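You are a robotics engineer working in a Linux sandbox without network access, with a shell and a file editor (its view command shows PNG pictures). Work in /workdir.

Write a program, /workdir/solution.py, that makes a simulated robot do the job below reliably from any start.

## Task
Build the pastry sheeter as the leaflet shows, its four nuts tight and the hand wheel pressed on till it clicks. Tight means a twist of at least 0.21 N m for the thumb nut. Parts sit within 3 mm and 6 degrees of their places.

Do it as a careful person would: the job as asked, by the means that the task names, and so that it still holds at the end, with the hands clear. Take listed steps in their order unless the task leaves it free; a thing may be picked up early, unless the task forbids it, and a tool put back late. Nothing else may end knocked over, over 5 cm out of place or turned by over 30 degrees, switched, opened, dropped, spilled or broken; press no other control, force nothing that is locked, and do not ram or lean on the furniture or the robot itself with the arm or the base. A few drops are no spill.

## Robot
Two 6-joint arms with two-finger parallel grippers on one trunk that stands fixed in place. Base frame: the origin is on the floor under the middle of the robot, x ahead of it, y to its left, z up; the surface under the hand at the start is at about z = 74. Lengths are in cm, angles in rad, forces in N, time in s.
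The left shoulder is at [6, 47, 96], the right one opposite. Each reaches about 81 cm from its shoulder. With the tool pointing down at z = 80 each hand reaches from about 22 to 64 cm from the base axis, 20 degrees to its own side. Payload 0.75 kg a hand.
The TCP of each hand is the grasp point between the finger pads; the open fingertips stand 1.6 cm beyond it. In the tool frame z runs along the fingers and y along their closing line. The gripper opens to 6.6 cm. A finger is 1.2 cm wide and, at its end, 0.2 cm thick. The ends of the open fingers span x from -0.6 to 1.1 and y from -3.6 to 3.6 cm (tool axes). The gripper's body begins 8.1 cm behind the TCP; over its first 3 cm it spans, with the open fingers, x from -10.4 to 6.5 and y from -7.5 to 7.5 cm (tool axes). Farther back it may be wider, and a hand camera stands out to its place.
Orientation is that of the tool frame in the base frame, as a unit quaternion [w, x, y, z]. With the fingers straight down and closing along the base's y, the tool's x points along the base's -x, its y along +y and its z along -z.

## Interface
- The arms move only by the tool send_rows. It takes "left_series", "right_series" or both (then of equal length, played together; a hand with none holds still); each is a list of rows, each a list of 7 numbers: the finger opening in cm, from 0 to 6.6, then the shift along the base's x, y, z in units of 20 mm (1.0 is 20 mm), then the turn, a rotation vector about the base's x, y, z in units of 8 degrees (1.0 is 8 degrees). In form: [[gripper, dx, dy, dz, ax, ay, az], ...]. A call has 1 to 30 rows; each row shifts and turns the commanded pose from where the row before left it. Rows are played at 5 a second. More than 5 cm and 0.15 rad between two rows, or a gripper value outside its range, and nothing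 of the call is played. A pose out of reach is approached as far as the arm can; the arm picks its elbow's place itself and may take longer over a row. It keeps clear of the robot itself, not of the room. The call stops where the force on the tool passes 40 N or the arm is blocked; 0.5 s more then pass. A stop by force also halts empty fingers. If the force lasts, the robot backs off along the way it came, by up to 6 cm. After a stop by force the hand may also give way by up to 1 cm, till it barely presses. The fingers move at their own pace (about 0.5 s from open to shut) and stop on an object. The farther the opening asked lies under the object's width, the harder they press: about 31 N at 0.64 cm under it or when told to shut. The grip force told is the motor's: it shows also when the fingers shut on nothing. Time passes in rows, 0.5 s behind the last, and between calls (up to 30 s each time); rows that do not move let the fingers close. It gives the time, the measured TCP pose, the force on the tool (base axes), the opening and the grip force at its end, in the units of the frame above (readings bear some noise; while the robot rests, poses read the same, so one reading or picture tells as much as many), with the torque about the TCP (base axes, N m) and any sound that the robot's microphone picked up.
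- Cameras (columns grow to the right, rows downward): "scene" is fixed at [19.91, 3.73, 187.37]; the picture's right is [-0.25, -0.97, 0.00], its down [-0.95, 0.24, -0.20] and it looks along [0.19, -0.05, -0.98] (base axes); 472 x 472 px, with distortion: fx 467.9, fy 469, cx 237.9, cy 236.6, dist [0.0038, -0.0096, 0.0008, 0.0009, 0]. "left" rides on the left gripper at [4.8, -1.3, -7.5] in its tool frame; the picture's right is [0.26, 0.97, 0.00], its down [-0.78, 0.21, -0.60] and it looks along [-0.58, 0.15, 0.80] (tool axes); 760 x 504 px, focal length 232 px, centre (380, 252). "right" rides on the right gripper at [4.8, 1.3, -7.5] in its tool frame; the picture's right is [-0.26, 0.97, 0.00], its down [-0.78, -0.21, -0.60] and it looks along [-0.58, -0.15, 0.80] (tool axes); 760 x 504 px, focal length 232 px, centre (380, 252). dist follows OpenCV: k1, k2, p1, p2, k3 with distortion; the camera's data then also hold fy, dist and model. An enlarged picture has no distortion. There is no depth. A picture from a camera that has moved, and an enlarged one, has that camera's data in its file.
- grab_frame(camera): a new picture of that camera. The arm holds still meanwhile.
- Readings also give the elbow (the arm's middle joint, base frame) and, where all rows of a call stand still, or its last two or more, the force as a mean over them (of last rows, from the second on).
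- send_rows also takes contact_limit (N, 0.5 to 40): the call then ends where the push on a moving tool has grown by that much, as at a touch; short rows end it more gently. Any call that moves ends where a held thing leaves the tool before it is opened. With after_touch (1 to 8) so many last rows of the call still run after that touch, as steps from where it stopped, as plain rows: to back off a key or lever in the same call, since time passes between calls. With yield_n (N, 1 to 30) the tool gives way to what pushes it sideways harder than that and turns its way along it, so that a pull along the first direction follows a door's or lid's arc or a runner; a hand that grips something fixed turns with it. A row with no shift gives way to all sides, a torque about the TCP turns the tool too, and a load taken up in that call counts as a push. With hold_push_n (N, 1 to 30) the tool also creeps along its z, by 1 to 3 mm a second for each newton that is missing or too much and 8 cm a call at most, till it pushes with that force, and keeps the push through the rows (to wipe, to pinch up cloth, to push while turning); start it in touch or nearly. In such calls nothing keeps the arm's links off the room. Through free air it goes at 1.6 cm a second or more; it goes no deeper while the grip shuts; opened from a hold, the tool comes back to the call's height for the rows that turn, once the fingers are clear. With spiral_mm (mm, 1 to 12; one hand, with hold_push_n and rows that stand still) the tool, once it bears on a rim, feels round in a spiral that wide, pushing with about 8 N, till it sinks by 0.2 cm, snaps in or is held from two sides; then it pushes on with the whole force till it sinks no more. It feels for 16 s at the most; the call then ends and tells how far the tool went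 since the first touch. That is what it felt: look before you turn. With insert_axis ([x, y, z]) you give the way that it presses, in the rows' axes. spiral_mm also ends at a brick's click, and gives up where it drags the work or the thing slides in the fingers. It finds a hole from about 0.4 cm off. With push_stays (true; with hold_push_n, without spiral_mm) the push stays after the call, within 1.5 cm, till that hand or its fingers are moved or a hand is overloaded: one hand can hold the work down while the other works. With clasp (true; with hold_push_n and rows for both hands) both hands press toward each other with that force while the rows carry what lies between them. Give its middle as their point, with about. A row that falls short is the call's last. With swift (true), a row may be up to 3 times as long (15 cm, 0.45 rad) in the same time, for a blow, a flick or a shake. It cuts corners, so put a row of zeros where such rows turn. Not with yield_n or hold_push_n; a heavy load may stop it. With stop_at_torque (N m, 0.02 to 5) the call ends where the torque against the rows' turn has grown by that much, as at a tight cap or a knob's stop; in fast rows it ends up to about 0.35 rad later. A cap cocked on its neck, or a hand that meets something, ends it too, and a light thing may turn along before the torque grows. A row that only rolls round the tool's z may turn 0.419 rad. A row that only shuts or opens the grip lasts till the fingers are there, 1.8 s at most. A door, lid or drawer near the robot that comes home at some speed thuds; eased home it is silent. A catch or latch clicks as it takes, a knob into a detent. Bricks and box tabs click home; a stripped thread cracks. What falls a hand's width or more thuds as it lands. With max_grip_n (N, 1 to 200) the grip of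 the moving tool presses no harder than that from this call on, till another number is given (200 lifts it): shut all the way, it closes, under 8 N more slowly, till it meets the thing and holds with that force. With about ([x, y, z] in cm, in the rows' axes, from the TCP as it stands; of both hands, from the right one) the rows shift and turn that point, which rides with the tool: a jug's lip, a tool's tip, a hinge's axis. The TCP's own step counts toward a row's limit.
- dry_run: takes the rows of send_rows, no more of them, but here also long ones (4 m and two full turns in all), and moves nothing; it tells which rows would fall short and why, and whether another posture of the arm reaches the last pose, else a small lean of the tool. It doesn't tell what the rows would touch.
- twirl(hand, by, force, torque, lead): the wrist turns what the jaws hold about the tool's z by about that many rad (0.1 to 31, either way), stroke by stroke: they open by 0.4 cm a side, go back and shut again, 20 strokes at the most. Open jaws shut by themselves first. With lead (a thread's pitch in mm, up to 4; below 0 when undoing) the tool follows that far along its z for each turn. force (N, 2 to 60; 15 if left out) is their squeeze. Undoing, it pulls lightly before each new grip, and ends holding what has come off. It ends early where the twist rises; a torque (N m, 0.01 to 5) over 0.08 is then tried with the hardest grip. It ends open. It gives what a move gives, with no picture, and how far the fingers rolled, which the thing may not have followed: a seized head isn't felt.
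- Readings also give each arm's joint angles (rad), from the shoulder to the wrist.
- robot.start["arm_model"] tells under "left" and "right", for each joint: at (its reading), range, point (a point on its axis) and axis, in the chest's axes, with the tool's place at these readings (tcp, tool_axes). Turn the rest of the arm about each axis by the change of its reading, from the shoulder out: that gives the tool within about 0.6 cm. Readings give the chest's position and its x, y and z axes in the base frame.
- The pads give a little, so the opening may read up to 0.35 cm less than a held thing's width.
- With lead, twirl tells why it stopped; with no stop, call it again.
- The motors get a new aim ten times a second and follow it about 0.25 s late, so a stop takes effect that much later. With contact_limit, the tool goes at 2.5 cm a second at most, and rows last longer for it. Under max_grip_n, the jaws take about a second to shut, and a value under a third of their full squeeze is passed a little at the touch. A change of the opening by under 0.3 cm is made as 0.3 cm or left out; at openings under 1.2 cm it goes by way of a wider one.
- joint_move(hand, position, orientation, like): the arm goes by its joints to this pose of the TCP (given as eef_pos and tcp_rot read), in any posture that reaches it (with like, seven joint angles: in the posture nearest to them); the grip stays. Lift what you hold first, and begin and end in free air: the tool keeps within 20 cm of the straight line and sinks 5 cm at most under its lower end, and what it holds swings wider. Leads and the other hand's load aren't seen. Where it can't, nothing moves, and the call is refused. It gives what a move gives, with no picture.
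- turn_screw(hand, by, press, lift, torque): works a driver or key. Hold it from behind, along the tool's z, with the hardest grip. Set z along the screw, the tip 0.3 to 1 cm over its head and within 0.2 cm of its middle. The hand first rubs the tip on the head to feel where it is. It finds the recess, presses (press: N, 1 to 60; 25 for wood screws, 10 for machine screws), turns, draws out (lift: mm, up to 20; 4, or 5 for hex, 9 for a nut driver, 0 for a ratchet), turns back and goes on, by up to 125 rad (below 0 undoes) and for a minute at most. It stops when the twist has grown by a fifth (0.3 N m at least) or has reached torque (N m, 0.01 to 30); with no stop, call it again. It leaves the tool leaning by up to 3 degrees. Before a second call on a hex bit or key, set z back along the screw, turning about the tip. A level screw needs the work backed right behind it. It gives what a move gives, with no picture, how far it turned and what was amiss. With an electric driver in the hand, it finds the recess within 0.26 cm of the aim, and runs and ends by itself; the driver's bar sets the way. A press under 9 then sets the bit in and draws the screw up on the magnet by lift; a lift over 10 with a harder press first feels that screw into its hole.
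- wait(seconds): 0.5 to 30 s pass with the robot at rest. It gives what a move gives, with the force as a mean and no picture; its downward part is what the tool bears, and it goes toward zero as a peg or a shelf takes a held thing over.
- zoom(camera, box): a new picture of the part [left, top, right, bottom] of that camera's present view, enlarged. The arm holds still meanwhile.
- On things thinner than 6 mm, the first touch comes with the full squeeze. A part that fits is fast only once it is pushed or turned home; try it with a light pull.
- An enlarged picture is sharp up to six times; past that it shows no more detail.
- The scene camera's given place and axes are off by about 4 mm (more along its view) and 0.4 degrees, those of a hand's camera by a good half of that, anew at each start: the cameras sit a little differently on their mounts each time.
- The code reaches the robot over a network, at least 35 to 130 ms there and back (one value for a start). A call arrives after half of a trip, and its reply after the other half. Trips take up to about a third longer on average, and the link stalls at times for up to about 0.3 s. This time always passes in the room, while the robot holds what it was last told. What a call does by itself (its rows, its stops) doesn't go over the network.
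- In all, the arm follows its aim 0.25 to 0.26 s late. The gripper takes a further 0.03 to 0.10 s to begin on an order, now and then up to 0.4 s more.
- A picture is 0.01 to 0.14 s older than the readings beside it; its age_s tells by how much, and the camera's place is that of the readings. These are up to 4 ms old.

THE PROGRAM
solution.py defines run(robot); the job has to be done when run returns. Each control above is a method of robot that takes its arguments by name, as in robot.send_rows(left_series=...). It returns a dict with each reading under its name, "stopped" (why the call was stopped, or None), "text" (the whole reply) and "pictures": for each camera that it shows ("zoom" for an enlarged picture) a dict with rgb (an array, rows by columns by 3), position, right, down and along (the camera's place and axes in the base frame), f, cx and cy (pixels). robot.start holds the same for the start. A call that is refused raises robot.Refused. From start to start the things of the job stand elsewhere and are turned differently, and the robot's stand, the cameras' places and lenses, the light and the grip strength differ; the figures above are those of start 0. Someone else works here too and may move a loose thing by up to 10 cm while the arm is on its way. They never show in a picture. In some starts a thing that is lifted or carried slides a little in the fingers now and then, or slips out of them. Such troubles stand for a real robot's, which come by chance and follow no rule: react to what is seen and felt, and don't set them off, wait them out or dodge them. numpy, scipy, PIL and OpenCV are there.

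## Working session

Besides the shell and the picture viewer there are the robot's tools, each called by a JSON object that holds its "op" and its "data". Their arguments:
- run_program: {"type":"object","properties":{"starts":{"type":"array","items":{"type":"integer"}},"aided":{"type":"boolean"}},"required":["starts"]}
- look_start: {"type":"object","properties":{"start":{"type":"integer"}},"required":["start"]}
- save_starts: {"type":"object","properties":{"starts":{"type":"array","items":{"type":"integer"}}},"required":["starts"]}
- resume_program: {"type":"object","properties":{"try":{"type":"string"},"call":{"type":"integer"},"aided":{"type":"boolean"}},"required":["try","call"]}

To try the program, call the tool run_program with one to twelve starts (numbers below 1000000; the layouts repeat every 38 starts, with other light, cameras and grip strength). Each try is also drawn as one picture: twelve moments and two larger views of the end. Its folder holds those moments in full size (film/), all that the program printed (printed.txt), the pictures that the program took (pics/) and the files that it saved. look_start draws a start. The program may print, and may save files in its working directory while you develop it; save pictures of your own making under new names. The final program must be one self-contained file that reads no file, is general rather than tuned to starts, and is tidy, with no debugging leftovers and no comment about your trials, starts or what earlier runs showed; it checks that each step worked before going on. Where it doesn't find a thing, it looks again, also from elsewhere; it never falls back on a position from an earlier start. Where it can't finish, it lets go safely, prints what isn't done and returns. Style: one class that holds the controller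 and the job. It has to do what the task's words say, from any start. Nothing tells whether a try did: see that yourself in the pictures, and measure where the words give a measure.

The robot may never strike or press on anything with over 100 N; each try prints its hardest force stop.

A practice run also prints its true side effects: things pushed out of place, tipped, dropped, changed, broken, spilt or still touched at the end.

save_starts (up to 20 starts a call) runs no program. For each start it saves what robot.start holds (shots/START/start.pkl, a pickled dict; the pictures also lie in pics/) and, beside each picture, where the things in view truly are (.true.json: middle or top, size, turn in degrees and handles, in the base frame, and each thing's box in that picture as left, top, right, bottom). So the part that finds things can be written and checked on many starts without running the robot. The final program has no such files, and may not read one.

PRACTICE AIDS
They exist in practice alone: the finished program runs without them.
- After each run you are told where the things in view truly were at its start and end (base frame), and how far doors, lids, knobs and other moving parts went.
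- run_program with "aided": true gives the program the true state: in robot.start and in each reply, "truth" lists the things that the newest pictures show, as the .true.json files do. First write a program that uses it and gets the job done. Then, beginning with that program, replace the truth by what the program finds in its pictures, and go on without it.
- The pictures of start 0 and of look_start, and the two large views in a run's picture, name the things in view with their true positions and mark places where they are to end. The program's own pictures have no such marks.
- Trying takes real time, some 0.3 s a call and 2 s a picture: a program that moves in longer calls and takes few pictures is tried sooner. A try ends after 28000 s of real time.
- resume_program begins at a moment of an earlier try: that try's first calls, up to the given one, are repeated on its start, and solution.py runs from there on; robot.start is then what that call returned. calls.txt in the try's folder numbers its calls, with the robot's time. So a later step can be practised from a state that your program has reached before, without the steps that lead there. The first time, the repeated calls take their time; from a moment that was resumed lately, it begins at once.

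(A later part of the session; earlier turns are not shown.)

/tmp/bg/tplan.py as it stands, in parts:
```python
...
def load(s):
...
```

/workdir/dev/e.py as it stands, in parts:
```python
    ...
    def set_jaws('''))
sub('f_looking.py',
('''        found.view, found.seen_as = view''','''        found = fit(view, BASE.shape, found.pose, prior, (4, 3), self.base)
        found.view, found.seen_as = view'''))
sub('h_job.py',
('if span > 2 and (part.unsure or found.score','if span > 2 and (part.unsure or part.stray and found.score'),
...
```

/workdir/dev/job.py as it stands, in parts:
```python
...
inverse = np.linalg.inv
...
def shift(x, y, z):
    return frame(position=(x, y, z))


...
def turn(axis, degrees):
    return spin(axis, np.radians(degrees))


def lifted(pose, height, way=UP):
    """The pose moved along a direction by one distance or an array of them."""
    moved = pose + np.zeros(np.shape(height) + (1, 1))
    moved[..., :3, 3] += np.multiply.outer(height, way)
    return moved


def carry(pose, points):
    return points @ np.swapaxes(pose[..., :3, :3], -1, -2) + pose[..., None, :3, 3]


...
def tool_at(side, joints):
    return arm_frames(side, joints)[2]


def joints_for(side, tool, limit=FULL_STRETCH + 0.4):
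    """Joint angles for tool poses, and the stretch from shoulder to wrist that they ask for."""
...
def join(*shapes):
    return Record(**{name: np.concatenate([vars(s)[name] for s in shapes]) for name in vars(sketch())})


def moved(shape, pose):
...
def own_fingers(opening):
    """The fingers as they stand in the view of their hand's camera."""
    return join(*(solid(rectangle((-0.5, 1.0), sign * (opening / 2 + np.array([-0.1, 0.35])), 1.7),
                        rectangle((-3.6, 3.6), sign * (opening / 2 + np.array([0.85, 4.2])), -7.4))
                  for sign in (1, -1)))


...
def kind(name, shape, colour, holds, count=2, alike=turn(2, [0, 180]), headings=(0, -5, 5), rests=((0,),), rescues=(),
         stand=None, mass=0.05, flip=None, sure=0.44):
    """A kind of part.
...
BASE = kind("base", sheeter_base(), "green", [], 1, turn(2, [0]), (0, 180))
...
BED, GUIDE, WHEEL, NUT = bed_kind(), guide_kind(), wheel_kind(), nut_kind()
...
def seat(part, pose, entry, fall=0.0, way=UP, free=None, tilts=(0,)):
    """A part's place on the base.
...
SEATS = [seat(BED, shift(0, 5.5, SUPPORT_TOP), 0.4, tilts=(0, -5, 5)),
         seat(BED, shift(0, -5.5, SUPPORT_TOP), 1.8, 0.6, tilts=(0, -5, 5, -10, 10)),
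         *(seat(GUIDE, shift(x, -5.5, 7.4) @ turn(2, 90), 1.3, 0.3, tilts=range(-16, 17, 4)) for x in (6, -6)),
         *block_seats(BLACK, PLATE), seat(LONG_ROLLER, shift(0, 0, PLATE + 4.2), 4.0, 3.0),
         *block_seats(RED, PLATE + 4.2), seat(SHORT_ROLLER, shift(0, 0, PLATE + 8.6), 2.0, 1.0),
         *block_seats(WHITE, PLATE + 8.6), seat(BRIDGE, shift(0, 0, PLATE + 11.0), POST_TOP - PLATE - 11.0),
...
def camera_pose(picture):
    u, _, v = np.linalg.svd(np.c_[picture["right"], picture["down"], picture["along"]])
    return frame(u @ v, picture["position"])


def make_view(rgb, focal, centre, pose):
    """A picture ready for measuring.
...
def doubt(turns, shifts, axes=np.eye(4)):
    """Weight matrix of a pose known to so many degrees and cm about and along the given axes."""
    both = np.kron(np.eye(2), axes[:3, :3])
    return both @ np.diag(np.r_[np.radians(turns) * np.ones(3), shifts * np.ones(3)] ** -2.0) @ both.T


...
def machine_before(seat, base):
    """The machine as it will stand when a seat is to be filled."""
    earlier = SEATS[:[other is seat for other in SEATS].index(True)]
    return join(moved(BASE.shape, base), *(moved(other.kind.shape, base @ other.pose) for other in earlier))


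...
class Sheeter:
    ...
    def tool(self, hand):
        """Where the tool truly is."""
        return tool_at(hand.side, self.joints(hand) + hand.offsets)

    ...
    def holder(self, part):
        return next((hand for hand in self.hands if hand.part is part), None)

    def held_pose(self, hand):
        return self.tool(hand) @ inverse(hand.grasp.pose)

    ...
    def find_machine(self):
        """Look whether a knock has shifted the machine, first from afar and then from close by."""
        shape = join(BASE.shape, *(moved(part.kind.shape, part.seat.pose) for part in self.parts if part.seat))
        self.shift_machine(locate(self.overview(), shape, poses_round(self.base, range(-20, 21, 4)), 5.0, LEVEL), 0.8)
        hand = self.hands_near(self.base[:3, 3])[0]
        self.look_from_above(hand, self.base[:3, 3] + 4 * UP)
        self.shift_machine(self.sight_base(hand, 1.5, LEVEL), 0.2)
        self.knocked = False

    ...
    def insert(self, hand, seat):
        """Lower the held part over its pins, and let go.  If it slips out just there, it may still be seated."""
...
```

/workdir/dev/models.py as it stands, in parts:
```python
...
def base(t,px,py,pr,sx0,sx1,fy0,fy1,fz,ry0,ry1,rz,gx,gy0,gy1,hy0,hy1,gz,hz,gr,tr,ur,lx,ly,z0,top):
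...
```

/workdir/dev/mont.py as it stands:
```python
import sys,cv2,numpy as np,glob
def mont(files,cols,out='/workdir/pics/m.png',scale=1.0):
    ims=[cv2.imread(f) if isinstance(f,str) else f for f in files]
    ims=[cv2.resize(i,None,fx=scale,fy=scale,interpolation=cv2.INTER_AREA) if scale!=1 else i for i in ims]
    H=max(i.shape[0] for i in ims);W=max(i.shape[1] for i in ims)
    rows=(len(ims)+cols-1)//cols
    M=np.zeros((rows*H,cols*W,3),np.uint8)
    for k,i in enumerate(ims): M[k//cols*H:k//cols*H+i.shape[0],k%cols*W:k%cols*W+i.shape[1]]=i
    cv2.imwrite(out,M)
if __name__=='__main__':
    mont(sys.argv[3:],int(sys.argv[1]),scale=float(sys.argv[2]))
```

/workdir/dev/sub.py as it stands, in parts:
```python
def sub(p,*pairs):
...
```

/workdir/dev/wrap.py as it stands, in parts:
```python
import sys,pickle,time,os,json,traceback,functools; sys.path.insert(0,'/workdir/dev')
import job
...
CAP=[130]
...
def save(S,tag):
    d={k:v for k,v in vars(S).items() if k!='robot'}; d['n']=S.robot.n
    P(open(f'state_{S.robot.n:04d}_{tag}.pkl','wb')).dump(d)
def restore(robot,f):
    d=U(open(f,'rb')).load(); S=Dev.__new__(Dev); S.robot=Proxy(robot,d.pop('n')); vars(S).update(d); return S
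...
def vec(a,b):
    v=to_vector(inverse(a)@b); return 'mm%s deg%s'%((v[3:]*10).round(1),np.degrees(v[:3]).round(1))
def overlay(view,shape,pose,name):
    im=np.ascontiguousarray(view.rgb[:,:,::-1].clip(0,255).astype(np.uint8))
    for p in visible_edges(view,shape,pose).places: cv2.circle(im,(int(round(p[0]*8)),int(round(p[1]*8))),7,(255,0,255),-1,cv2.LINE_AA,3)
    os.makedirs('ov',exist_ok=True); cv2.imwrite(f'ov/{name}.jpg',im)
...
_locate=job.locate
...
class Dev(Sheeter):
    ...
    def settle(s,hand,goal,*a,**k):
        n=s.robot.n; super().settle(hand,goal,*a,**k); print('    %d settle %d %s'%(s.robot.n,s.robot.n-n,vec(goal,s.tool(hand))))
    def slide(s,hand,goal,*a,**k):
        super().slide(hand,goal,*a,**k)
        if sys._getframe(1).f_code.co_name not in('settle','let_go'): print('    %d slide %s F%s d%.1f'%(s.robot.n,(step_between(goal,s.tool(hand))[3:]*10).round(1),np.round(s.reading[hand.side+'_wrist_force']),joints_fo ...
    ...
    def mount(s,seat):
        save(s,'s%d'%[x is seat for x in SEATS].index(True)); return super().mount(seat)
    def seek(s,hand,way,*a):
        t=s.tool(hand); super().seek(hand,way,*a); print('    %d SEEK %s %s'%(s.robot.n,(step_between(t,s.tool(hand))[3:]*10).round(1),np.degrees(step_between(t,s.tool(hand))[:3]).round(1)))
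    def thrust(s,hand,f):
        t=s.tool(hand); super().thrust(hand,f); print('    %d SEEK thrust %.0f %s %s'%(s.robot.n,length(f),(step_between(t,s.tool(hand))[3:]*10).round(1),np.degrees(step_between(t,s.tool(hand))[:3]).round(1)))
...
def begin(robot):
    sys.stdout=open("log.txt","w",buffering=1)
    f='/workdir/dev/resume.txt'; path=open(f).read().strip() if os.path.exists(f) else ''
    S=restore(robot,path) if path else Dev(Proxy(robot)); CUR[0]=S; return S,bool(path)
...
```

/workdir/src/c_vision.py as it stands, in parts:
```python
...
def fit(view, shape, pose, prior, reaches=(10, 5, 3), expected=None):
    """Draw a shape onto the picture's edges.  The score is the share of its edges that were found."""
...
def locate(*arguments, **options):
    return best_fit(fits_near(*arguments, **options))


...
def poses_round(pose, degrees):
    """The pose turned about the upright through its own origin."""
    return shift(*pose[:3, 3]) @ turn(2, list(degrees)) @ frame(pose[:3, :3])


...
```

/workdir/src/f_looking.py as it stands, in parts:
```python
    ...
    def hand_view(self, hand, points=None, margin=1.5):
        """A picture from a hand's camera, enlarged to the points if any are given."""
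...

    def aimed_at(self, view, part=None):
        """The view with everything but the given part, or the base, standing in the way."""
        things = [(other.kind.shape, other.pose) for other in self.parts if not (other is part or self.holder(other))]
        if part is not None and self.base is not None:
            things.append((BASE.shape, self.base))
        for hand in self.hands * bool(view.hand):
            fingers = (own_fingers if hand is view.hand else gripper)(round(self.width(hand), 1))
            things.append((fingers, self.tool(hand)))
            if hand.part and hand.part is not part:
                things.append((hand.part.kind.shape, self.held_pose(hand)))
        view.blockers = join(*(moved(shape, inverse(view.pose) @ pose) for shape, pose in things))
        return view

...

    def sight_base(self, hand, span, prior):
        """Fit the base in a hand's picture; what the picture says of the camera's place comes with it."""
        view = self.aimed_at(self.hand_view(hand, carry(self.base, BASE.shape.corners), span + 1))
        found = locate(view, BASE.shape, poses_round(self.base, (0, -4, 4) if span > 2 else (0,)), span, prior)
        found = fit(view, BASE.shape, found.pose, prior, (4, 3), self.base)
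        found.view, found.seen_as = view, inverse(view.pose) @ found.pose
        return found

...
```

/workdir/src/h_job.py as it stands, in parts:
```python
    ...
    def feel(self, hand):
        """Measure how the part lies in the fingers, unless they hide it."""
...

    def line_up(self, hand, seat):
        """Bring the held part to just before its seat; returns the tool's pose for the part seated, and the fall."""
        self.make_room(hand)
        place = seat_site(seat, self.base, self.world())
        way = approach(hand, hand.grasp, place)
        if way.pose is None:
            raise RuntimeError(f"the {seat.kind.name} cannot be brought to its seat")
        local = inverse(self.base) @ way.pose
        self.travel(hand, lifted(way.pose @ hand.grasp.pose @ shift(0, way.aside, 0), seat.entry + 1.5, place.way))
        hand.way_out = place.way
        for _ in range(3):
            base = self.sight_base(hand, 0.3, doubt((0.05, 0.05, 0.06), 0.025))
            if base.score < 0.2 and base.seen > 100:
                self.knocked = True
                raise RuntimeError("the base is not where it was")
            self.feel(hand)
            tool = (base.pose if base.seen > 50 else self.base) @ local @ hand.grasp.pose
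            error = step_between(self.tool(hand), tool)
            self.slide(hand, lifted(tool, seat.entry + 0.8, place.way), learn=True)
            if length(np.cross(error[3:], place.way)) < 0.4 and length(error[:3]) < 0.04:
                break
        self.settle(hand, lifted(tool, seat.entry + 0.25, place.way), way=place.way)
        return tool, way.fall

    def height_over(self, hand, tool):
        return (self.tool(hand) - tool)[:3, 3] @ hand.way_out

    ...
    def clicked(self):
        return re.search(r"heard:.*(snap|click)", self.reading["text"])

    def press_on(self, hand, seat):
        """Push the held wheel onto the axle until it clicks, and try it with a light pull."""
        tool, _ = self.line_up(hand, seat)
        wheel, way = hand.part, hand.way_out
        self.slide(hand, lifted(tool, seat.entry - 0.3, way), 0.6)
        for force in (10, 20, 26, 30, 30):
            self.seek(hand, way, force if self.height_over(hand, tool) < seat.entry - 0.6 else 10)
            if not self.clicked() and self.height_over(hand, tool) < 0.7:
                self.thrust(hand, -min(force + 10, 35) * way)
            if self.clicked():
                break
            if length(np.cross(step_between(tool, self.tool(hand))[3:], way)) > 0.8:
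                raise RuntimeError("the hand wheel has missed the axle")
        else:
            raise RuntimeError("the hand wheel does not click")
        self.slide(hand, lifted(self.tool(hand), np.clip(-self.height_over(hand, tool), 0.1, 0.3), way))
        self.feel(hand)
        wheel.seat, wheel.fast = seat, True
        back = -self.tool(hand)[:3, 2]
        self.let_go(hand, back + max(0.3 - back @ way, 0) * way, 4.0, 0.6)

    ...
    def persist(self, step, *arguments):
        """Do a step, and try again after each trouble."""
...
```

View /workdir/pics/m.png

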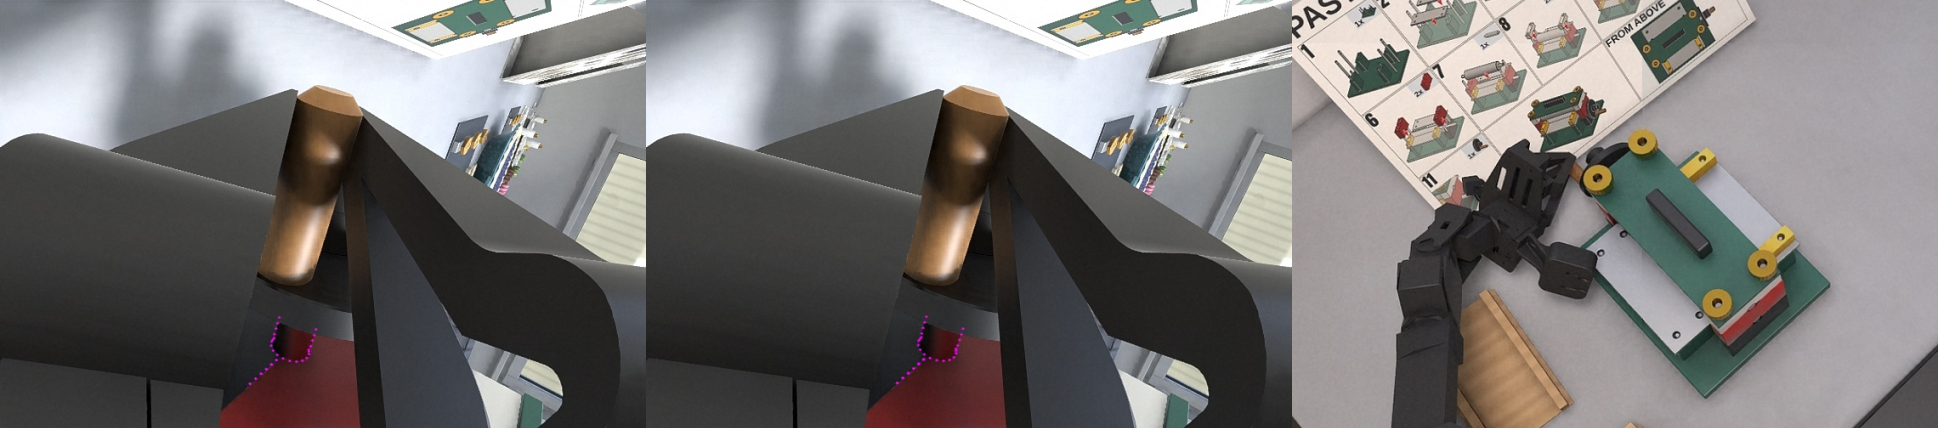

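```bash
cd /workdir && export OMP_NUM_THREADS=1 OPENBLAS_NUM_THREADS=1; cat dev/t_fing2.py | head -40; ls runs/054_start29/pics | head -8; ls runs/052_start29/pics | tail -4
```

```text
from t_fing import *
import re
# re-fit all feel pictures of a run with old and new blockers
def old(w):
    g=gripper(round(w,1)); return sketch(planes=g.planes[-4:]-(0,0,0,.15),bounds=g.bounds[-4:])
rows=[];T=[]
for run in sys.argv[1:]:
    run='/workdir/runs/'+run; M={s:mountof(run,s) for s in SHOULDER}; mv=moves(run+'/moves.pkl'); prev=''; w=0; fresh=False
    for l in open(run+'/log.txt'):
        t=l.split()
        if len(t)>2 and t[1]=='shut': w=float(t[2]); fresh=True
        if len(t)>2 and t[1]=='feel' and fresh:
            fresh=False; n=int(t[0]); m=[m for m in mv if m['n']<n and m['held']][-1]; K=next(k for k in KINDS if k.name==m['held'])
            side=[m for m in mv if m['n']<n and m['who'][:1]==['set_jaws'] and 'pick' in m['who'][1:3]][-1]['side']
            f,im,j=pic(run,n); G=[g for g in K.grasps if abs(g.width-w)<.4 and g.square is None]
            if K is WHEEL and w<2: G=G[-30:]
            poses=inverse(np.array([g.pose for g in G])); out=[]
            for B in (own_fingers(round(w,1)),old(w)):
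                v=make_view(im[...,::-1],j['f'],(j['cx'],j['cy']),M[side]); v.blockers=moved(B,inverse(v.pose))
                if not out:
                    F=job.fits_near(v,K.shape,poses,.3,doubt((.8,6,.8),(.6,.1,.6)),np.eye(3)[::2],tries=8); p0=max(F,key=lambda f:f.score*credit(K.shape,f.seen)).pose
                    p0=min(poses,key=lambda p:np.dot(apart(p,p0),(1,.1)))
                P=shift(*PAD)@turn(1,[0,-7,7])@shift(*-PAD)@p0
                o=best_fit(job.fits_near(v,K.shape,P,.9,doubt((.8,6,.8),(.6,.1,.6)),np.eye(3)[::2])); out.append(o)
                if len(out)==1 and w<1.6 and K is not BRIDGE:
                    I=im.copy()
                    for p in visible_edges(v,K.shape,o.pose).places: cv2.circle(I,np.int32(np.rint(p)),2,(255,0,255),-1)
                    T.append(cv2.resize(I,None,fx=.5,fy=.5,interpolation=cv2.INTER_AREA))
            print(run[-3:],n,side[0],K.name[:9],'new %.2f %d old %.2f %d'%(out[0].score,out[0].seen,out[1].score,out[1].seen),'diff %.1fmm %.1f'%(10*apart(out[0].pose,out[1].pose)[0],apart(out[0].pose,out[1].pose)[1]))
T+= [T[0]*0]*(-len(T)%3); cv2.imwrite('/workdir/pics/m.png',np.vstack([np.hstack(T[i:i+3]) for i in range(0,len(T),3)]))
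747_zoom.json
747_zoom.png
756_zoom.json
756_zoom.png
757_zoom.json
757_zoom.png
760_zoom.json
760_zoom.png
854_zoom.json
854_zoom.png
855_zoom.json
855_zoom.png
```

```bash
cd /workdir && export OMP_NUM_THREADS=1 OPENBLAS_NUM_THREADS=1; grep -A4 'def pic' dev/t_fing.py; cat runs/054_start29/pics/756_zoom.json | tr -d ' \n' | cut -c1-500; echo; grep -A3 'def camera_pose' src/*.py; ls runs/052_start29/pics | sed -n '/^75/p' | tr '\n' ' '
```

```text
def pic(run,call):
    L=[l.split() for l in open(run+'/calls.txt')]; idx=[int(l[0]) for l in L if l[3] in('zoom','grab_frame')].index(call)
    F=sorted((f for f in glob.glob(run+'/pics/*.png') if not os.path.basename(f).startswith('000')),key=lambda f:int(os.path.basename(f).split('_')[0]))
    f=F[idx]; return f,cv2.imread(f),json.load(open(f[:-3]+'json'))
class R: start=None; Refused=KeyError
{"position":[64.75,17.59,84.93],"right":[0.225,-0.4646,0.8564],"down":[-0.9179,0.1937,0.3462],"along":[-0.3267,-0.864,-0.3828],"f":418.2,"cx":476.6,"cy":49.1,"age_s":0.021}

src/c_vision.py:def camera_pose(picture):
src/c_vision.py-    u, _, v = np.linalg.svd(np.c_[picture["right"], picture["down"], picture["along"]])
src/c_vision.py-    return frame(u @ v, picture["position"])
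src/c_vision.py-
754_zoom.json 754_zoom.png 755_zoom.json 755_zoom.png 
```

```bash
cd /workdir && export OMP_NUM_THREADS=1 OPENBLAS_NUM_THREADS=1; cat > /tmp/o2.py <<'EOF'
import sys,pickle,glob; sys.path.insert(0,'/workdir/dev')
from wrap import *
import wrap
def pic(run,call):
    L=[l.split() for l in open(run+'/calls.txt')]; idx=[int(l[0]) for l in L if l[3] in('zoom','grab_frame')].index(call)
    F=sorted((f for f in glob.glob(run+'/pics/*.png') if not os.path.basename(f).startswith('000')),key=lambda f:int(os.path.basename(f).split('_')[0]))
    f=F[idx]; return f,cv2.imread(f),json.load(open(f[:-3]+'json'))
R=Record(start=None,Refused=None); os.chdir('/tmp'); N=[]
for k,st,call in((29,693,702),(29,768,775),(9,703,710),(9,769,None),(23,732,739),(23,732,742)):
    d='/workdir/runs/052_start%d/'%k
    if call is None: call=[int(l.split()[0]) for l in open(d+'log.txt') if 'sight_base' in l and int(l.split()[0])>st][0]
    s=restore(R,d+'state_%04d_press.pkl'%st); hand=[h for h in s.hands if h.part][0]
    M=join(BASE.shape,*(moved(p.kind.shape,p.seat.pose) for p in s.parts if p.seat))
    _,im,j=pic(d,call)
    q=joints_for(hand.side,camera_pose(j)@inverse(hand.mount),60.5)[0]; tool=tool_at(hand.side,q+hand.offsets)
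    v=make_view(im[...,::-1],j['f'],(j['cx'],j['cy']),tool@hand.mount@hand.skew)
    v.blockers=join(*(moved(a,inverse(v.pose)@b) for a,b in((own_fingers(1.3),tool),(WHEEL.shape,tool@inverse(hand.grasp.pose)))))
    f=wrap._locate(v,M,s.base[None],0.3,doubt(0.1,0.3))
    print(k,call,'%.2f'%f.score,f.seen,vec(s.base,f.pose),np.sqrt(np.diag(inverse(f.weight)))[3:]*10,'cam',(inverse(s.base)@v.pose)[:3,3],'toolz',(inverse(s.base)@tool)[:3,2],'crank',(inverse(s.base)@tool@inverse(hand.grasp.pose))[:3,0]); overlay(v,M,s.base,'m%d'%call); N.append('/tmp/ov/m%d.jpg'%call)
os.system('cd /workdir; python3 dev/mont.py 3 0.85 '+' '.join(N))
EOF
python3 /tmp/o2.py
```

```text
29 702 0.57 233 mm[-0.4 -1.2 -0.1] deg[0.1 0.  0. ] [0.32 0.24 0.09] cam [20.25 11.7  10.07] toolz [ 0.3  -0.78 -0.55] crank [-0.01  1.    0.09]
29 775 0.59 230 mm[-0.4 -1.3 -0.2] deg[ 0.1 -0.1 -0. ] [0.33 0.23 0.09] cam [20.49 11.32 10.01] toolz [ 0.27 -0.78 -0.56] crank [-0.    1.    0.09]
9 710 0.62 148 mm[0.6 0.5 1.2] deg[ 0.1 -0.1 -0. ] [0.29 0.31 0.13] cam [ 20.61 -10.45  11.24] toolz [ 0.26  0.83 -0.49] crank [-0.01 -0.49  0.87]
9 776 0.71 172 mm[-0.4  0.8  1. ] deg[ 0.  -0.1 -0.1] [0.29 0.3  0.14] cam [ 20.63 -10.61  10.66] toolz [ 0.27  0.87 -0.41] crank [-0.01 -0.57  0.82]
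23 739 0.55 239 mm[-0.4  1.2  0. ] deg[ 0.1  0.1 -0. ] [0.28 0.25 0.17] cam [19.68 11.69 11.8 ] toolz [ 0.38 -0.77 -0.52] crank [-0.    0.94  0.35]
23 742 0.57 248 mm[-0.1  1.2 -0.4] deg[ 0.1 -0.1 -0.1] [0.31 0.23 0.13] cam [19.75 11.85 11.14] toolz [ 0.32 -0.79 -0.53] crank [0.06 0.94 0.35]
```

View /workdir/pics/m.png

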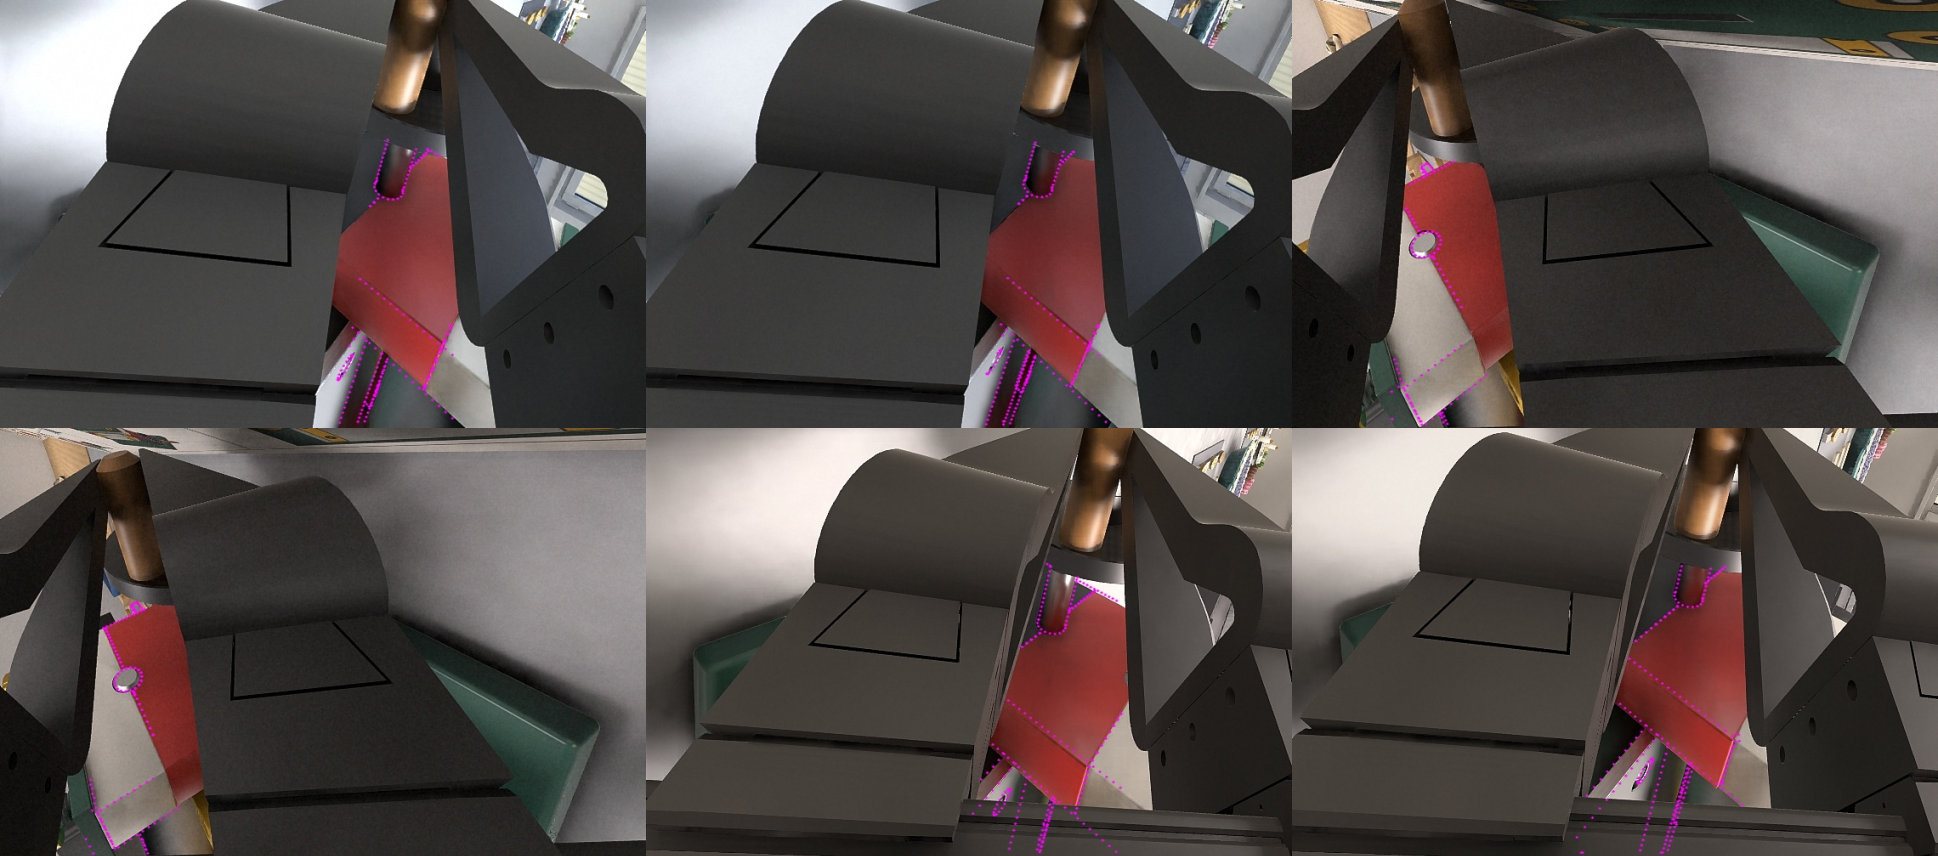

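```bash
cd /workdir && cp -r src dev/src_ctx12 && cat dev/sub.py && python3 - <<'EOF'
import sys; sys.path.insert(0,'dev')
from sub import sub
sub('f_looking.py',
("    def sight_base(self, hand, span, prior):","    def sight_base(self, hand, span, prior, shape=BASE.shape):"),
("found = locate(view, BASE.shape, poses_round(self.base, (0, -4, 4) if span > 2 else (0,)), span, prior)\n        found = fit(view, BASE.shape, found.pose","found = locate(view, shape, poses_round(self.base, (0, -4, 4) if span > 2 else (0,)), span, prior)\n        found = fit(view, shape, found.pose"))
sub('h_job.py',
("    def line_up(self, hand, seat):","    def line_up(self, hand, seat, landmark=BASE.shape):"),
("doubt((0.05, 0.05, 0.06), 0.025))\n            if base.score","doubt((0.05, 0.05, 0.06), 0.025 if landmark is BASE.shape else 0.2), landmark)\n            if base.score"))
EOF
./mk.sh; awk '/^def visible_edges/,/^def edge_peaks/' src/c_vision.py | head -40; grep -A8 '^def doubt' src/c_vision.py
cat > dev/x_crank3.py <<'EOF'
import os; os.environ['OMP_NUM_THREADS']=os.environ['OPENBLAS_NUM_THREADS']='1'
import sys; sys.path.insert(0,'/workdir/dev')
from wrap import *
def run(robot):
    s,_=begin(robot); hand=[h for h in s.hands if h.part][0]; seat=SEATS[17]
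    try:
        tool,_=s.line_up(hand,seat,machine_before(seat,np.eye(4))); way=hand.way_out; seated=tool@inverse(hand.grasp.pose)
        at=lambda:(s.base[:3,:3].T@(s.held_pose(hand)-seated)[:3,3]*10).round(1)
        offs=[np.eye(4)]+[turn(2,a)@shift(r,0,0)@turn(2,-a) for r,n in((.14,60),(.27,40)) for a in range(0,360,n)]
        for o in offs:
            tool=seated@o@hand.grasp.pose
            s.settle(hand,lifted(tool,1.95,way),0.06,way); print('TRY',at())
            h=s.height_over(hand,tool); gain=1
            while gain>0.12 and h>0.0:
                s.slide(hand,lifted(tool,h-0.35,way),0.6); gain=h-s.height_over(hand,tool); h-=gain; print('   ->',at())
            s.feel(hand); print('   felt',at(),s.base[:3,:3].T@s.held_pose(hand)[:3,2])
            if at()[0]<10: break
        save(s,'on')
        for f in (10,18,25,30,30):
            s.thrust(hand,-f*way); c=s.clicked(); s.feel(hand); print(f,c,at(),s.base[:3,:3].T@s.held_pose(hand)[:3,2],s.reading[hand.side+'_wrist_force'])
            if c: break
    except Exception: traceback.print_exc(file=sys.stdout)
EOF
cp dev/x_crank3.py solution.py
```

```text
def sub(p,*pairs):
    p='/workdir/src/'+p if '/' not in p else p
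    s=open(p).read()
    for a,b in pairs:
        if isinstance(a,tuple):
            i=s.index(a[0]); j=s.index(a[1],i) if a[1] else len(s); s=s[:i]+b+s[j:]
        else:
            assert a in s,(p,a); s=s.replace(a,b)
    open(p,'w').write(s)
def visible_edges(view, shape, pose):
    """The edge points of a shape that the view shows, with their pixels and their normals there."""
    local = moved(shape, inverse(view.pose) @ pose)
    sideways = np.cross(local.tangents, -local.points)
    distance = length(sideways, axis=1, keepdims=True) + 1e-9
    sideways /= distance
    radii = local.radii[:, None]
    sine = np.minimum(np.abs(radii) / distance, 1)
    points = (local.points + radii * sideways * np.sqrt(1 - sine ** 2)
              + np.abs(radii) * sine * np.cross(sideways, local.tangents))
    places, depth = pixels(view, points), np.maximum(points[:, 2:], 0.1)
    along = local.tangents[:, :2] - points[:, :2] * local.tangents[:, 2:] / depth
    foreshortening = length(along, axis=1)
    shown = np.flatnonzero((depth[:, 0] > 2) & (foreshortening > 0.15) & (local.weights > 0)
                           & (places > 3).all(1) & (places < view.size - 4).all(1))
    for blockers in (local, view.blockers):
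        shown = shown[~hidden(points[shown], blockers)]
    along = along[shown] / foreshortening[shown, None]
    return Record(points=points[shown], places=places[shown], along=along, normals=along[:, ::-1] * (-1, 1),
                  weights=local.weights[shown], span=0.12 * view.focal * foreshortening[shown] / depth[shown, 0],
                  directions=np.rint(np.arctan2(along[:, 0], -along[:, 1]) / np.pi * 8).astype(int) % 8)


def unexplained(view, world):
    """The view in which the edges of known things count for little."""
    edges, worth = visible_edges(view, world, np.eye(4)), view.worth.copy()
    widths = np.clip(0.4 * view.focal / edges.points[:, 2], 5, 30).astype(int)
    for place, step, width, k in zip(edges.places, edges.along * edges.span[:, None], widths, edges.directions):
        for layer in (k - 1, k, k - 7):
            cv2.line(worth[layer], np.int32(place - step), np.int32(place + step), 0.25, width)
    return changed(view, worth=worth, fields={})


def edge_peaks(view, edges, reach):
def doubt(turns, shifts, axes=np.eye(4)):
    """Weight matrix of a pose known to so many degrees and cm about and along the given axes."""
    both = np.kron(np.eye(2), axes[:3, :3])
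    return both @ np.diag(np.r_[np.radians(turns) * np.ones(3), shifts * np.ones(3)] ** -2.0) @ both.T


def nudged(pose, step):
    """The pose turned about its own origin and shifted, in the room's axes."""
    return frame(to_pose(step)[:3, :3] @ pose[:3, :3], pose[:3, 3] + step[3:])
```

{"op": "resume_program", "data": {"try": "052_start29", "call": 693, "aided": true}}

```text
start 29: the program ran to its end; ended at 1088 s after 54 calls; force stops 0; side effects: sh wheel is still touched; picture: runs/055_start29/film.png
truly, at the start (base frame, cm): sheeter base middle [43.2, 6.0, 81.1], turned -1.0 degrees; black bearing block middle [30.6, -7.4, 76.1], turned 109.0 degrees; black bearing block middle [27.1, -15.5, 76.1], turned -110.0 degrees; red bearing block middle [29.3, -22.8, 76.2], turned -102.0 degrees; red bearing block middle [26.5, -31.2, 76.2], turned -78.0 degrees; white bearing block middle [51.9, -31.6, 75.2], turned -31.0 degrees; white bearing block middle [25.6, -38.5, 75.2], turned -90.0 degrees; long-axle roller middle [24.8, 29.6, 77.0], turned -177.0 degrees; short-axle roller middle [32.3, 31.4, 77.0], turned -177.0 degrees; steel dough bed middle [45.8, 29.6, 75.4], turned -96.0 degrees; yellow dough guide middle [56.8, -11.8, 74.9], turned 78.0 degrees; steel dough bed middle [54.8, 28.7, 75.4], turned -96.0 degrees; yellow dough guide middle [59.7, -30.7, 74.9], turned 112.0 degrees; bridge plate middle [39.9, -23.5, 75.5], turned -92.0 degrees; thumb nut middle [28.5, 11.9, 74.7], turned -11.0 degrees; thumb nut middle [26.9, -1.5, 74.7], turned 45.0 degrees
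truly, at the end (base frame, cm): sheeter base middle [43.2, 6.0, 81.1], turned -1.0 degrees; black bearing block middle [52.0, 5.9, 77.5], turned -1.0 degrees; black bearing block middle [34.3, 6.1, 77.5], turned 179.0 degrees; red bearing block middle [52.0, 5.9, 81.8], turned -1.0 degrees; red bearing block middle [34.3, 6.1, 81.8], turned 179.0 degrees; white bearing block middle [52.0, 5.9, 85.2], turned -180.0 degrees; white bearing block middle [34.4, 6.2, 85.2], turned 179.0 degrees; long-axle roller middle [44.4, 6.0, 79.6], turned -91.0 degrees; short-axle roller middle [43.3, 6.0, 84.0], turned -91.0 degrees; steel dough bed middle [43.3, 11.5, 81.2], turned -1.0 degrees; yellow dough guide middle [49.2, 0.3, 82.4], turned 179.0 degrees; steel dough bed middle [43.2, 0.5, 81.2], turned -1.0 degrees; yellow dough guide middle [37.1, 0.5, 82.4], turned 180.0 degrees; bridge plate middle [43.2, 6.0, 87.9], turned -1.0 degrees; thumb nut middle [52.0, 3.1, 88.5], turned 27.0 degrees; thumb nut middle [34.4, 8.9, 88.5], turned 158.0 degrees
```

```bash
cd /workdir; d=$(ls -d runs/* | tail -1); echo $d; grep -v -E 'settle|slide' $d/log.txt | cut -c1-200
```

```text
runs/055_start29
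    702 sight_base ? sc 0.58 n 219 mm[ 0.8 -0.2 -0.1] deg[ 0. -0. -0.]
    703 feel hand whee sc 0.71 n 52 mm[-0.4 -0.3  1.1] deg[-0.5  1.7  0.1]
TRY [19.6  0.2 -0.1]
   -> [17.6  1.7  0.5]
   -> [15.5  1.9  1.3]
   -> [14.8  2.5  1.6]
    715 feel hand whee sc 0.69 n 53 mm[-0.1 -0.4 -0.2] deg[ 0.2 -0.6 -0. ]
   felt [14.3  2.2  1.8] [ 1.    0.   -0.01]
TRY [19.8  1.7 -0. ]
   -> [17.4  1.6  0.9]
   -> [14.6  1.6  1.3]
   -> [14.5  2.3  1.6]
    722 feel hand whee sc 0.69 n 54 mm[-0.2 -0.4  1. ] deg[-0.8  1.9  0.3]
   felt [15.5  2.   1.4] [1.   0.04 0.01]
TRY [19.4  0.4  0.9]
   -> [17.8  0.5  2.7]
   -> [15.2  0.5  2.9]
   -> [15.2  1.3  3.4]
    728 feel hand whee sc 0.71 n 55 mm[-0.1 -0.4  0.5] deg[-0.4  0.6  0. ]
   felt [15.5  1.   3.3] [1.   0.02 0.01]
TRY [19.  -0.9  1.3]
   -> [16.8 -1.   1. ]
   -> [15.  -0.8  1.1]
   -> [14.4 -0.1  1.9]
    734 feel hand whee sc 0.69 n 56 mm[-0.3 -0.5  0.4] deg[-0.5  0.5  0.3]
   felt [14.5 -0.7  1.4] [1.   0.02 0.01]
TRY [20.7 -1.4 -0.3]
   -> [17.2 -1.2 -0. ]
   -> [14.5 -1.5 -0.1]
   -> [11.5 -1.4  0.5]
   -> [ 8.3 -1.1  0.5]
   -> [ 5.4 -1.2  0.3]
   -> [ 2.7 -1.4  0.2]
   -> [-0.4 -1.2  0.5]
    743 feel hand whee sc 0.68 n 55 mm[-1.3 -1.2  1.4] deg[-1.4  2.4  0.3]
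   felt [ 0.7 -2.3 -0.4] [1.   0.04 0.02]
    744 SEEK thrust 10 [-3.5 -1.7 -1.3] [-0.1  0.7 -0.2]
    745 feel hand whee sc 0.69 n 54 mm[1.1 0.3 0.3] deg[-0.3  0.4 -0.3]
10 None [-2.5 -3.3 -0.6] [1.   0.04 0.01] [-11.1, 4.7, -0.3]
   HEARD 746 heard: snap
    746 SEEK thrust 18 [-1.7  0.2 -0.8] [-0.3  0.6 -0. ]
    747 feel hand whee sc 0.67 n 55 mm[ 0.4 -0.  -0.4] deg[ 0.5 -1.1 -0.1]
18 <re.Match object; span=(794, 805), match='heard: snap'> [-4.8 -3.1 -0.5] [ 1.    0.02 -0.01] [-8.7, 3.7, 0.4]
```

```bash
cd /workdir && python3 - <<'EOF'
import sys; sys.path.insert(0,'dev')
from sub import sub
sub('f_looking.py',
(("    def sight_base(self","        found.view, found.seen_as"),'''    def sight_base(self, hand, span, prior, whole=False):
        """Fit the base, or the whole machine, in a hand's picture; what that says of the camera comes with it."""
        view = self.aimed_at(self.hand_view(hand, carry(self.base, BASE.shape.corners), span + 1), whole=whole)
        mounted = [moved(part.kind.shape, part.seat.pose) for part in self.parts if whole and part.seat]
        shape = join(BASE.shape, *mounted)
        found = locate(view, shape, poses_round(self.base, (0, -4, 4) if span > 2 else (0,)), span, prior)
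        found = fit(view, shape, found.pose, prior, (4, 3), self.base)
'''),
(("    def aimed_at(self","        if part is not None and self.base"),'''    def aimed_at(self, view, part=None, whole=False):
        """The view with everything but the given part, or the base, or the whole machine, standing in the way."""
        things = [(other.kind.shape, other.pose) for other in self.parts
                  if not (other is part or self.holder(other) or whole and other.seat)]
'''))
sub('h_job.py',
("    def line_up(self, hand, seat, landmark=BASE.shape):","    def line_up(self, hand, seat, base_hidden=False):"),
("0.025 if landmark is BASE.shape else 0.2), landmark)","0.25 if base_hidden else 0.025), base_hidden)"),
(("    def press_on(self","            if not self.clicked() and self.height_over"),'''    def ease_on(self, hand, seated, seat):
        """Slide the wheel onto the axle without force, trying round about until its bore takes the axle.

        Returns the tool's pose for the wheel seated.
        """
        way = hand.way_out
        for radius, angle in [(0, 0), *product([0.16], range(0, 360, 60)), *product([0.32], range(0, 360, 36))]:
            tool = seated @ shift(*radius * turn(2, angle)[:3, 0]) @ hand.grasp.pose
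            self.settle(hand, lifted(tool, seat.entry, way), 0.06, way)
            height, gain = self.height_over(hand, tool), np.inf
            while gain > 0.12 and height > 0.1:
                self.slide(hand, lifted(tool, height - 0.35, way), 0.6)
                gain = height - self.height_over(hand, tool)
                height -= gain
            self.feel(hand)
            if height < seat.entry / 2:
                return tool
        raise RuntimeError("the hand wheel has missed the axle")

    def press_on(self, hand, seat):
        """Push the held wheel onto the axle until it clicks, and try it with a light pull.

        A wheel that is held by its crank would tip in the fingers if it were pressed on the axle's end.
        """
        by_crank = hand.grasp.width < 2
        tool, _ = self.line_up(hand, seat, by_crank)
        wheel, way = hand.part, hand.way_out
        if by_crank:
            tool = self.ease_on(hand, tool @ inverse(hand.grasp.pose), seat)
        else:
            self.slide(hand, lifted(tool, seat.entry - 0.3, way), 0.6)
        for force in (10, 20, 26, 30, 30):
            if by_crank:
                self.slide(hand, lifted(tool, min(self.height_over(hand, tool), -0.3), way), 0.6)
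            else:
                self.seek(hand, way, force if self.height_over(hand, tool) < seat.entry - 0.6 else 10)
'''))
EOF
./mk.sh; cat > dev/x_crank4.py <<'EOF'
import os; os.environ['OMP_NUM_THREADS']=os.environ['OPENBLAS_NUM_THREADS']='1'
import sys; sys.path.insert(0,'/workdir/dev')
from wrap import *
CAP[0]=6
def run(robot):
    s,_=begin(robot)
    try: s.persist(s.mount,SEATS[17]); s.persist(s.stand_back)
    except Exception: traceback.print_exc(file=sys.stdout)
EOF
cp dev/x_crank4.py solution.py
```

```text
(no output)
```

{"op": "resume_program", "data": {"try": "052_start29", "call": 693}}

```text
start 29: the program ran to its end; ended at 1121 s after 88 calls; force stops 0; side effects: none; picture: runs/056_start29/film.png
truly, at the start (base frame, cm): sheeter base middle [43.2, 6.0, 81.1], turned -1.0 degrees; black bearing block middle [30.6, -7.4, 76.1], turned 109.0 degrees; black bearing block middle [27.1, -15.5, 76.1], turned -110.0 degrees; red bearing block middle [29.3, -22.8, 76.2], turned -102.0 degrees; red bearing block middle [26.5, -31.2, 76.2], turned -78.0 degrees; white bearing block middle [51.9, -31.6, 75.2], turned -31.0 degrees; white bearing block middle [25.6, -38.5, 75.2], turned -90.0 degrees; long-axle roller middle [24.8, 29.6, 77.0], turned -177.0 degrees; short-axle roller middle [32.3, 31.4, 77.0], turned -177.0 degrees; steel dough bed middle [45.8, 29.6, 75.4], turned -96.0 degrees; yellow dough guide middle [56.8, -11.8, 74.9], turned 78.0 degrees; steel dough bed middle [54.8, 28.7, 75.4], turned -96.0 degrees; yellow dough guide middle [59.7, -30.7, 74.9], turned 112.0 degrees; bridge plate middle [39.9, -23.5, 75.5], turned -92.0 degrees; thumb nut middle [28.5, 11.9, 74.7], turned -11.0 degrees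; thumb nut middle [26.9, -1.5, 74.7], turned 45.0 degrees
truly, at the end (base frame, cm): sheeter base middle [43.2, 6.0, 81.1], turned -1.0 degrees; black bearing block middle [52.0, 5.9, 77.5], turned -1.0 degrees; black bearing block middle [34.3, 6.1, 77.5], turned 179.0 degrees; red bearing block middle [52.0, 5.9, 81.8], turned -1.0 degrees; red bearing block middle [34.3, 6.1, 81.8], turned 179.0 degrees; white bearing block middle [52.0, 5.9, 85.2], turned -179.0 degrees; white bearing block middle [34.4, 6.2, 85.2], turned 179.0 degrees; long-axle roller middle [44.5, 6.0, 79.6], turned -91.0 degrees; short-axle roller middle [43.3, 6.0, 84.0], turned -91.0 degrees; steel dough bed middle [43.3, 11.5, 81.2], turned -1.0 degrees; yellow dough guide middle [49.2, 0.3, 82.4], turned 179.0 degrees; steel dough bed middle [43.2, 0.5, 81.2], turned -1.0 degrees; yellow dough guide middle [37.1, 0.5, 82.4], turned 180.0 degrees; bridge plate middle [43.2, 6.1, 87.9], turned -1.0 degrees; thumb nut middle [52.0, 3.1, 88.5], turned 27.0 degrees; thumb nut middle [34.4, 8.9, 88.5], turned 158.0 degrees
```

```bash
cd /workdir; d=$(ls -d runs/* | tail -1); echo $d; cut -c1-150 $d/log.txt | tail -40; cp $d/film.png pics/m.png; ls $d
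```

```text
runs/056_start29
Traceback (most recent call last):
  File "solution.py", line 7, in run
    try: s.persist(s.mount,SEATS[17]); s.persist(s.stand_back)
         ~~~~~~~~~^^^^^^^^^^^^^^^^^^^
  File "/workdir/dev/job.py", line 2293, in persist
    return step(*arguments)
  File "/workdir/dev/wrap.py", line 104, in mount
    save(s,'s%d'%[x is seat for x in SEATS].index(True)); return super().mount(seat)
                                                                 ~~~~~~~~~~~~~^^^^^^
  File "/workdir/dev/job.py", line 2175, in mount
    self.press_on(plan.hand, seat)
    ~~~~~~~~~~~~~^^^^^^^^^^^^^^^^^
  File "/workdir/dev/wrap.py", line 113, in press_on
    save(s,'press'); super().press_on(hand,seat)
                     ~~~~~~~~~~~~~~~~^^^^^^^^^^^
  File "/workdir/dev/job.py", line 2103, in press_on
    self.let_go(hand, back + max(0.3 - back @ way, 0) * way, 4.0, 0.6)
    ~~~~~~~~~~~^^^^^^^^^^^^^^^^^^^^^^^^^^^^^^^^^^^^^^^^^^^^^^^^^^^^^^^
  File "/workdir/dev/job.py", line 1932, in let_go
    self.slide(hand, lifted(tool, rise, way), 1.5)
    ~~~~~~~~~~^^^^^^^^^^^^^^^^^^^^^^^^^^^^^^^^^^^^
  File "/workdir/dev/wrap.py", line 98, in slide
    super().slide(hand,goal,*a,**k)
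    ~~~~~~~~~~~~~^^^^^^^^^^^^^^^^^^
  File "/workdir/dev/job.py", line 1280, in slide
    self.follow(hand, self.posture(hand, tools), pace * 2.5, learn)
    ~~~~~~~~~~~^^^^^^^^^^^^^^^^^^^^^^^^^^^^^^^^^^^^^^^^^^^^^^^^^^^^
  File "/workdir/dev/job.py", line 1257, in follow
    self.send(hand, aims[1:] + [aims[-1]])
    ~~~~~~~~~^^^^^^^^^^^^^^^^^^^^^^^^^^^^^
  File "/workdir/dev/wrap.py", line 63, in send
    try: super().send(hand,aims,**k)
         ~~~~~~~~~~~~^^^^^^^^^^^^^^^
  File "/workdir/dev/job.py", line 1204, in send
    self.reading = self.robot.send_rows(**{hand.side + "_series": rows}, **options)
                   ~~~~~~~~~~~~~~~~~~~~^^^^^^^^^^^^^^^^^^^^^^^^^^^^^^^^^^^^^^^^^^^^
  File "/workdir/dev/wrap.py", line 11, in g
    if time.time()-T0>60*CAP[0]: print('FAILED time cap'); raise KeyError('cap')
                                                           ^^^^^^^^^^^^^^^^^^^^^
KeyError: 'cap'
calls.txt
film
film.png
log.txt
moves.pkl
ov
pics
printed.txt
solution.py
state_0693_press.pkl
state_0693_s17.pkl
```

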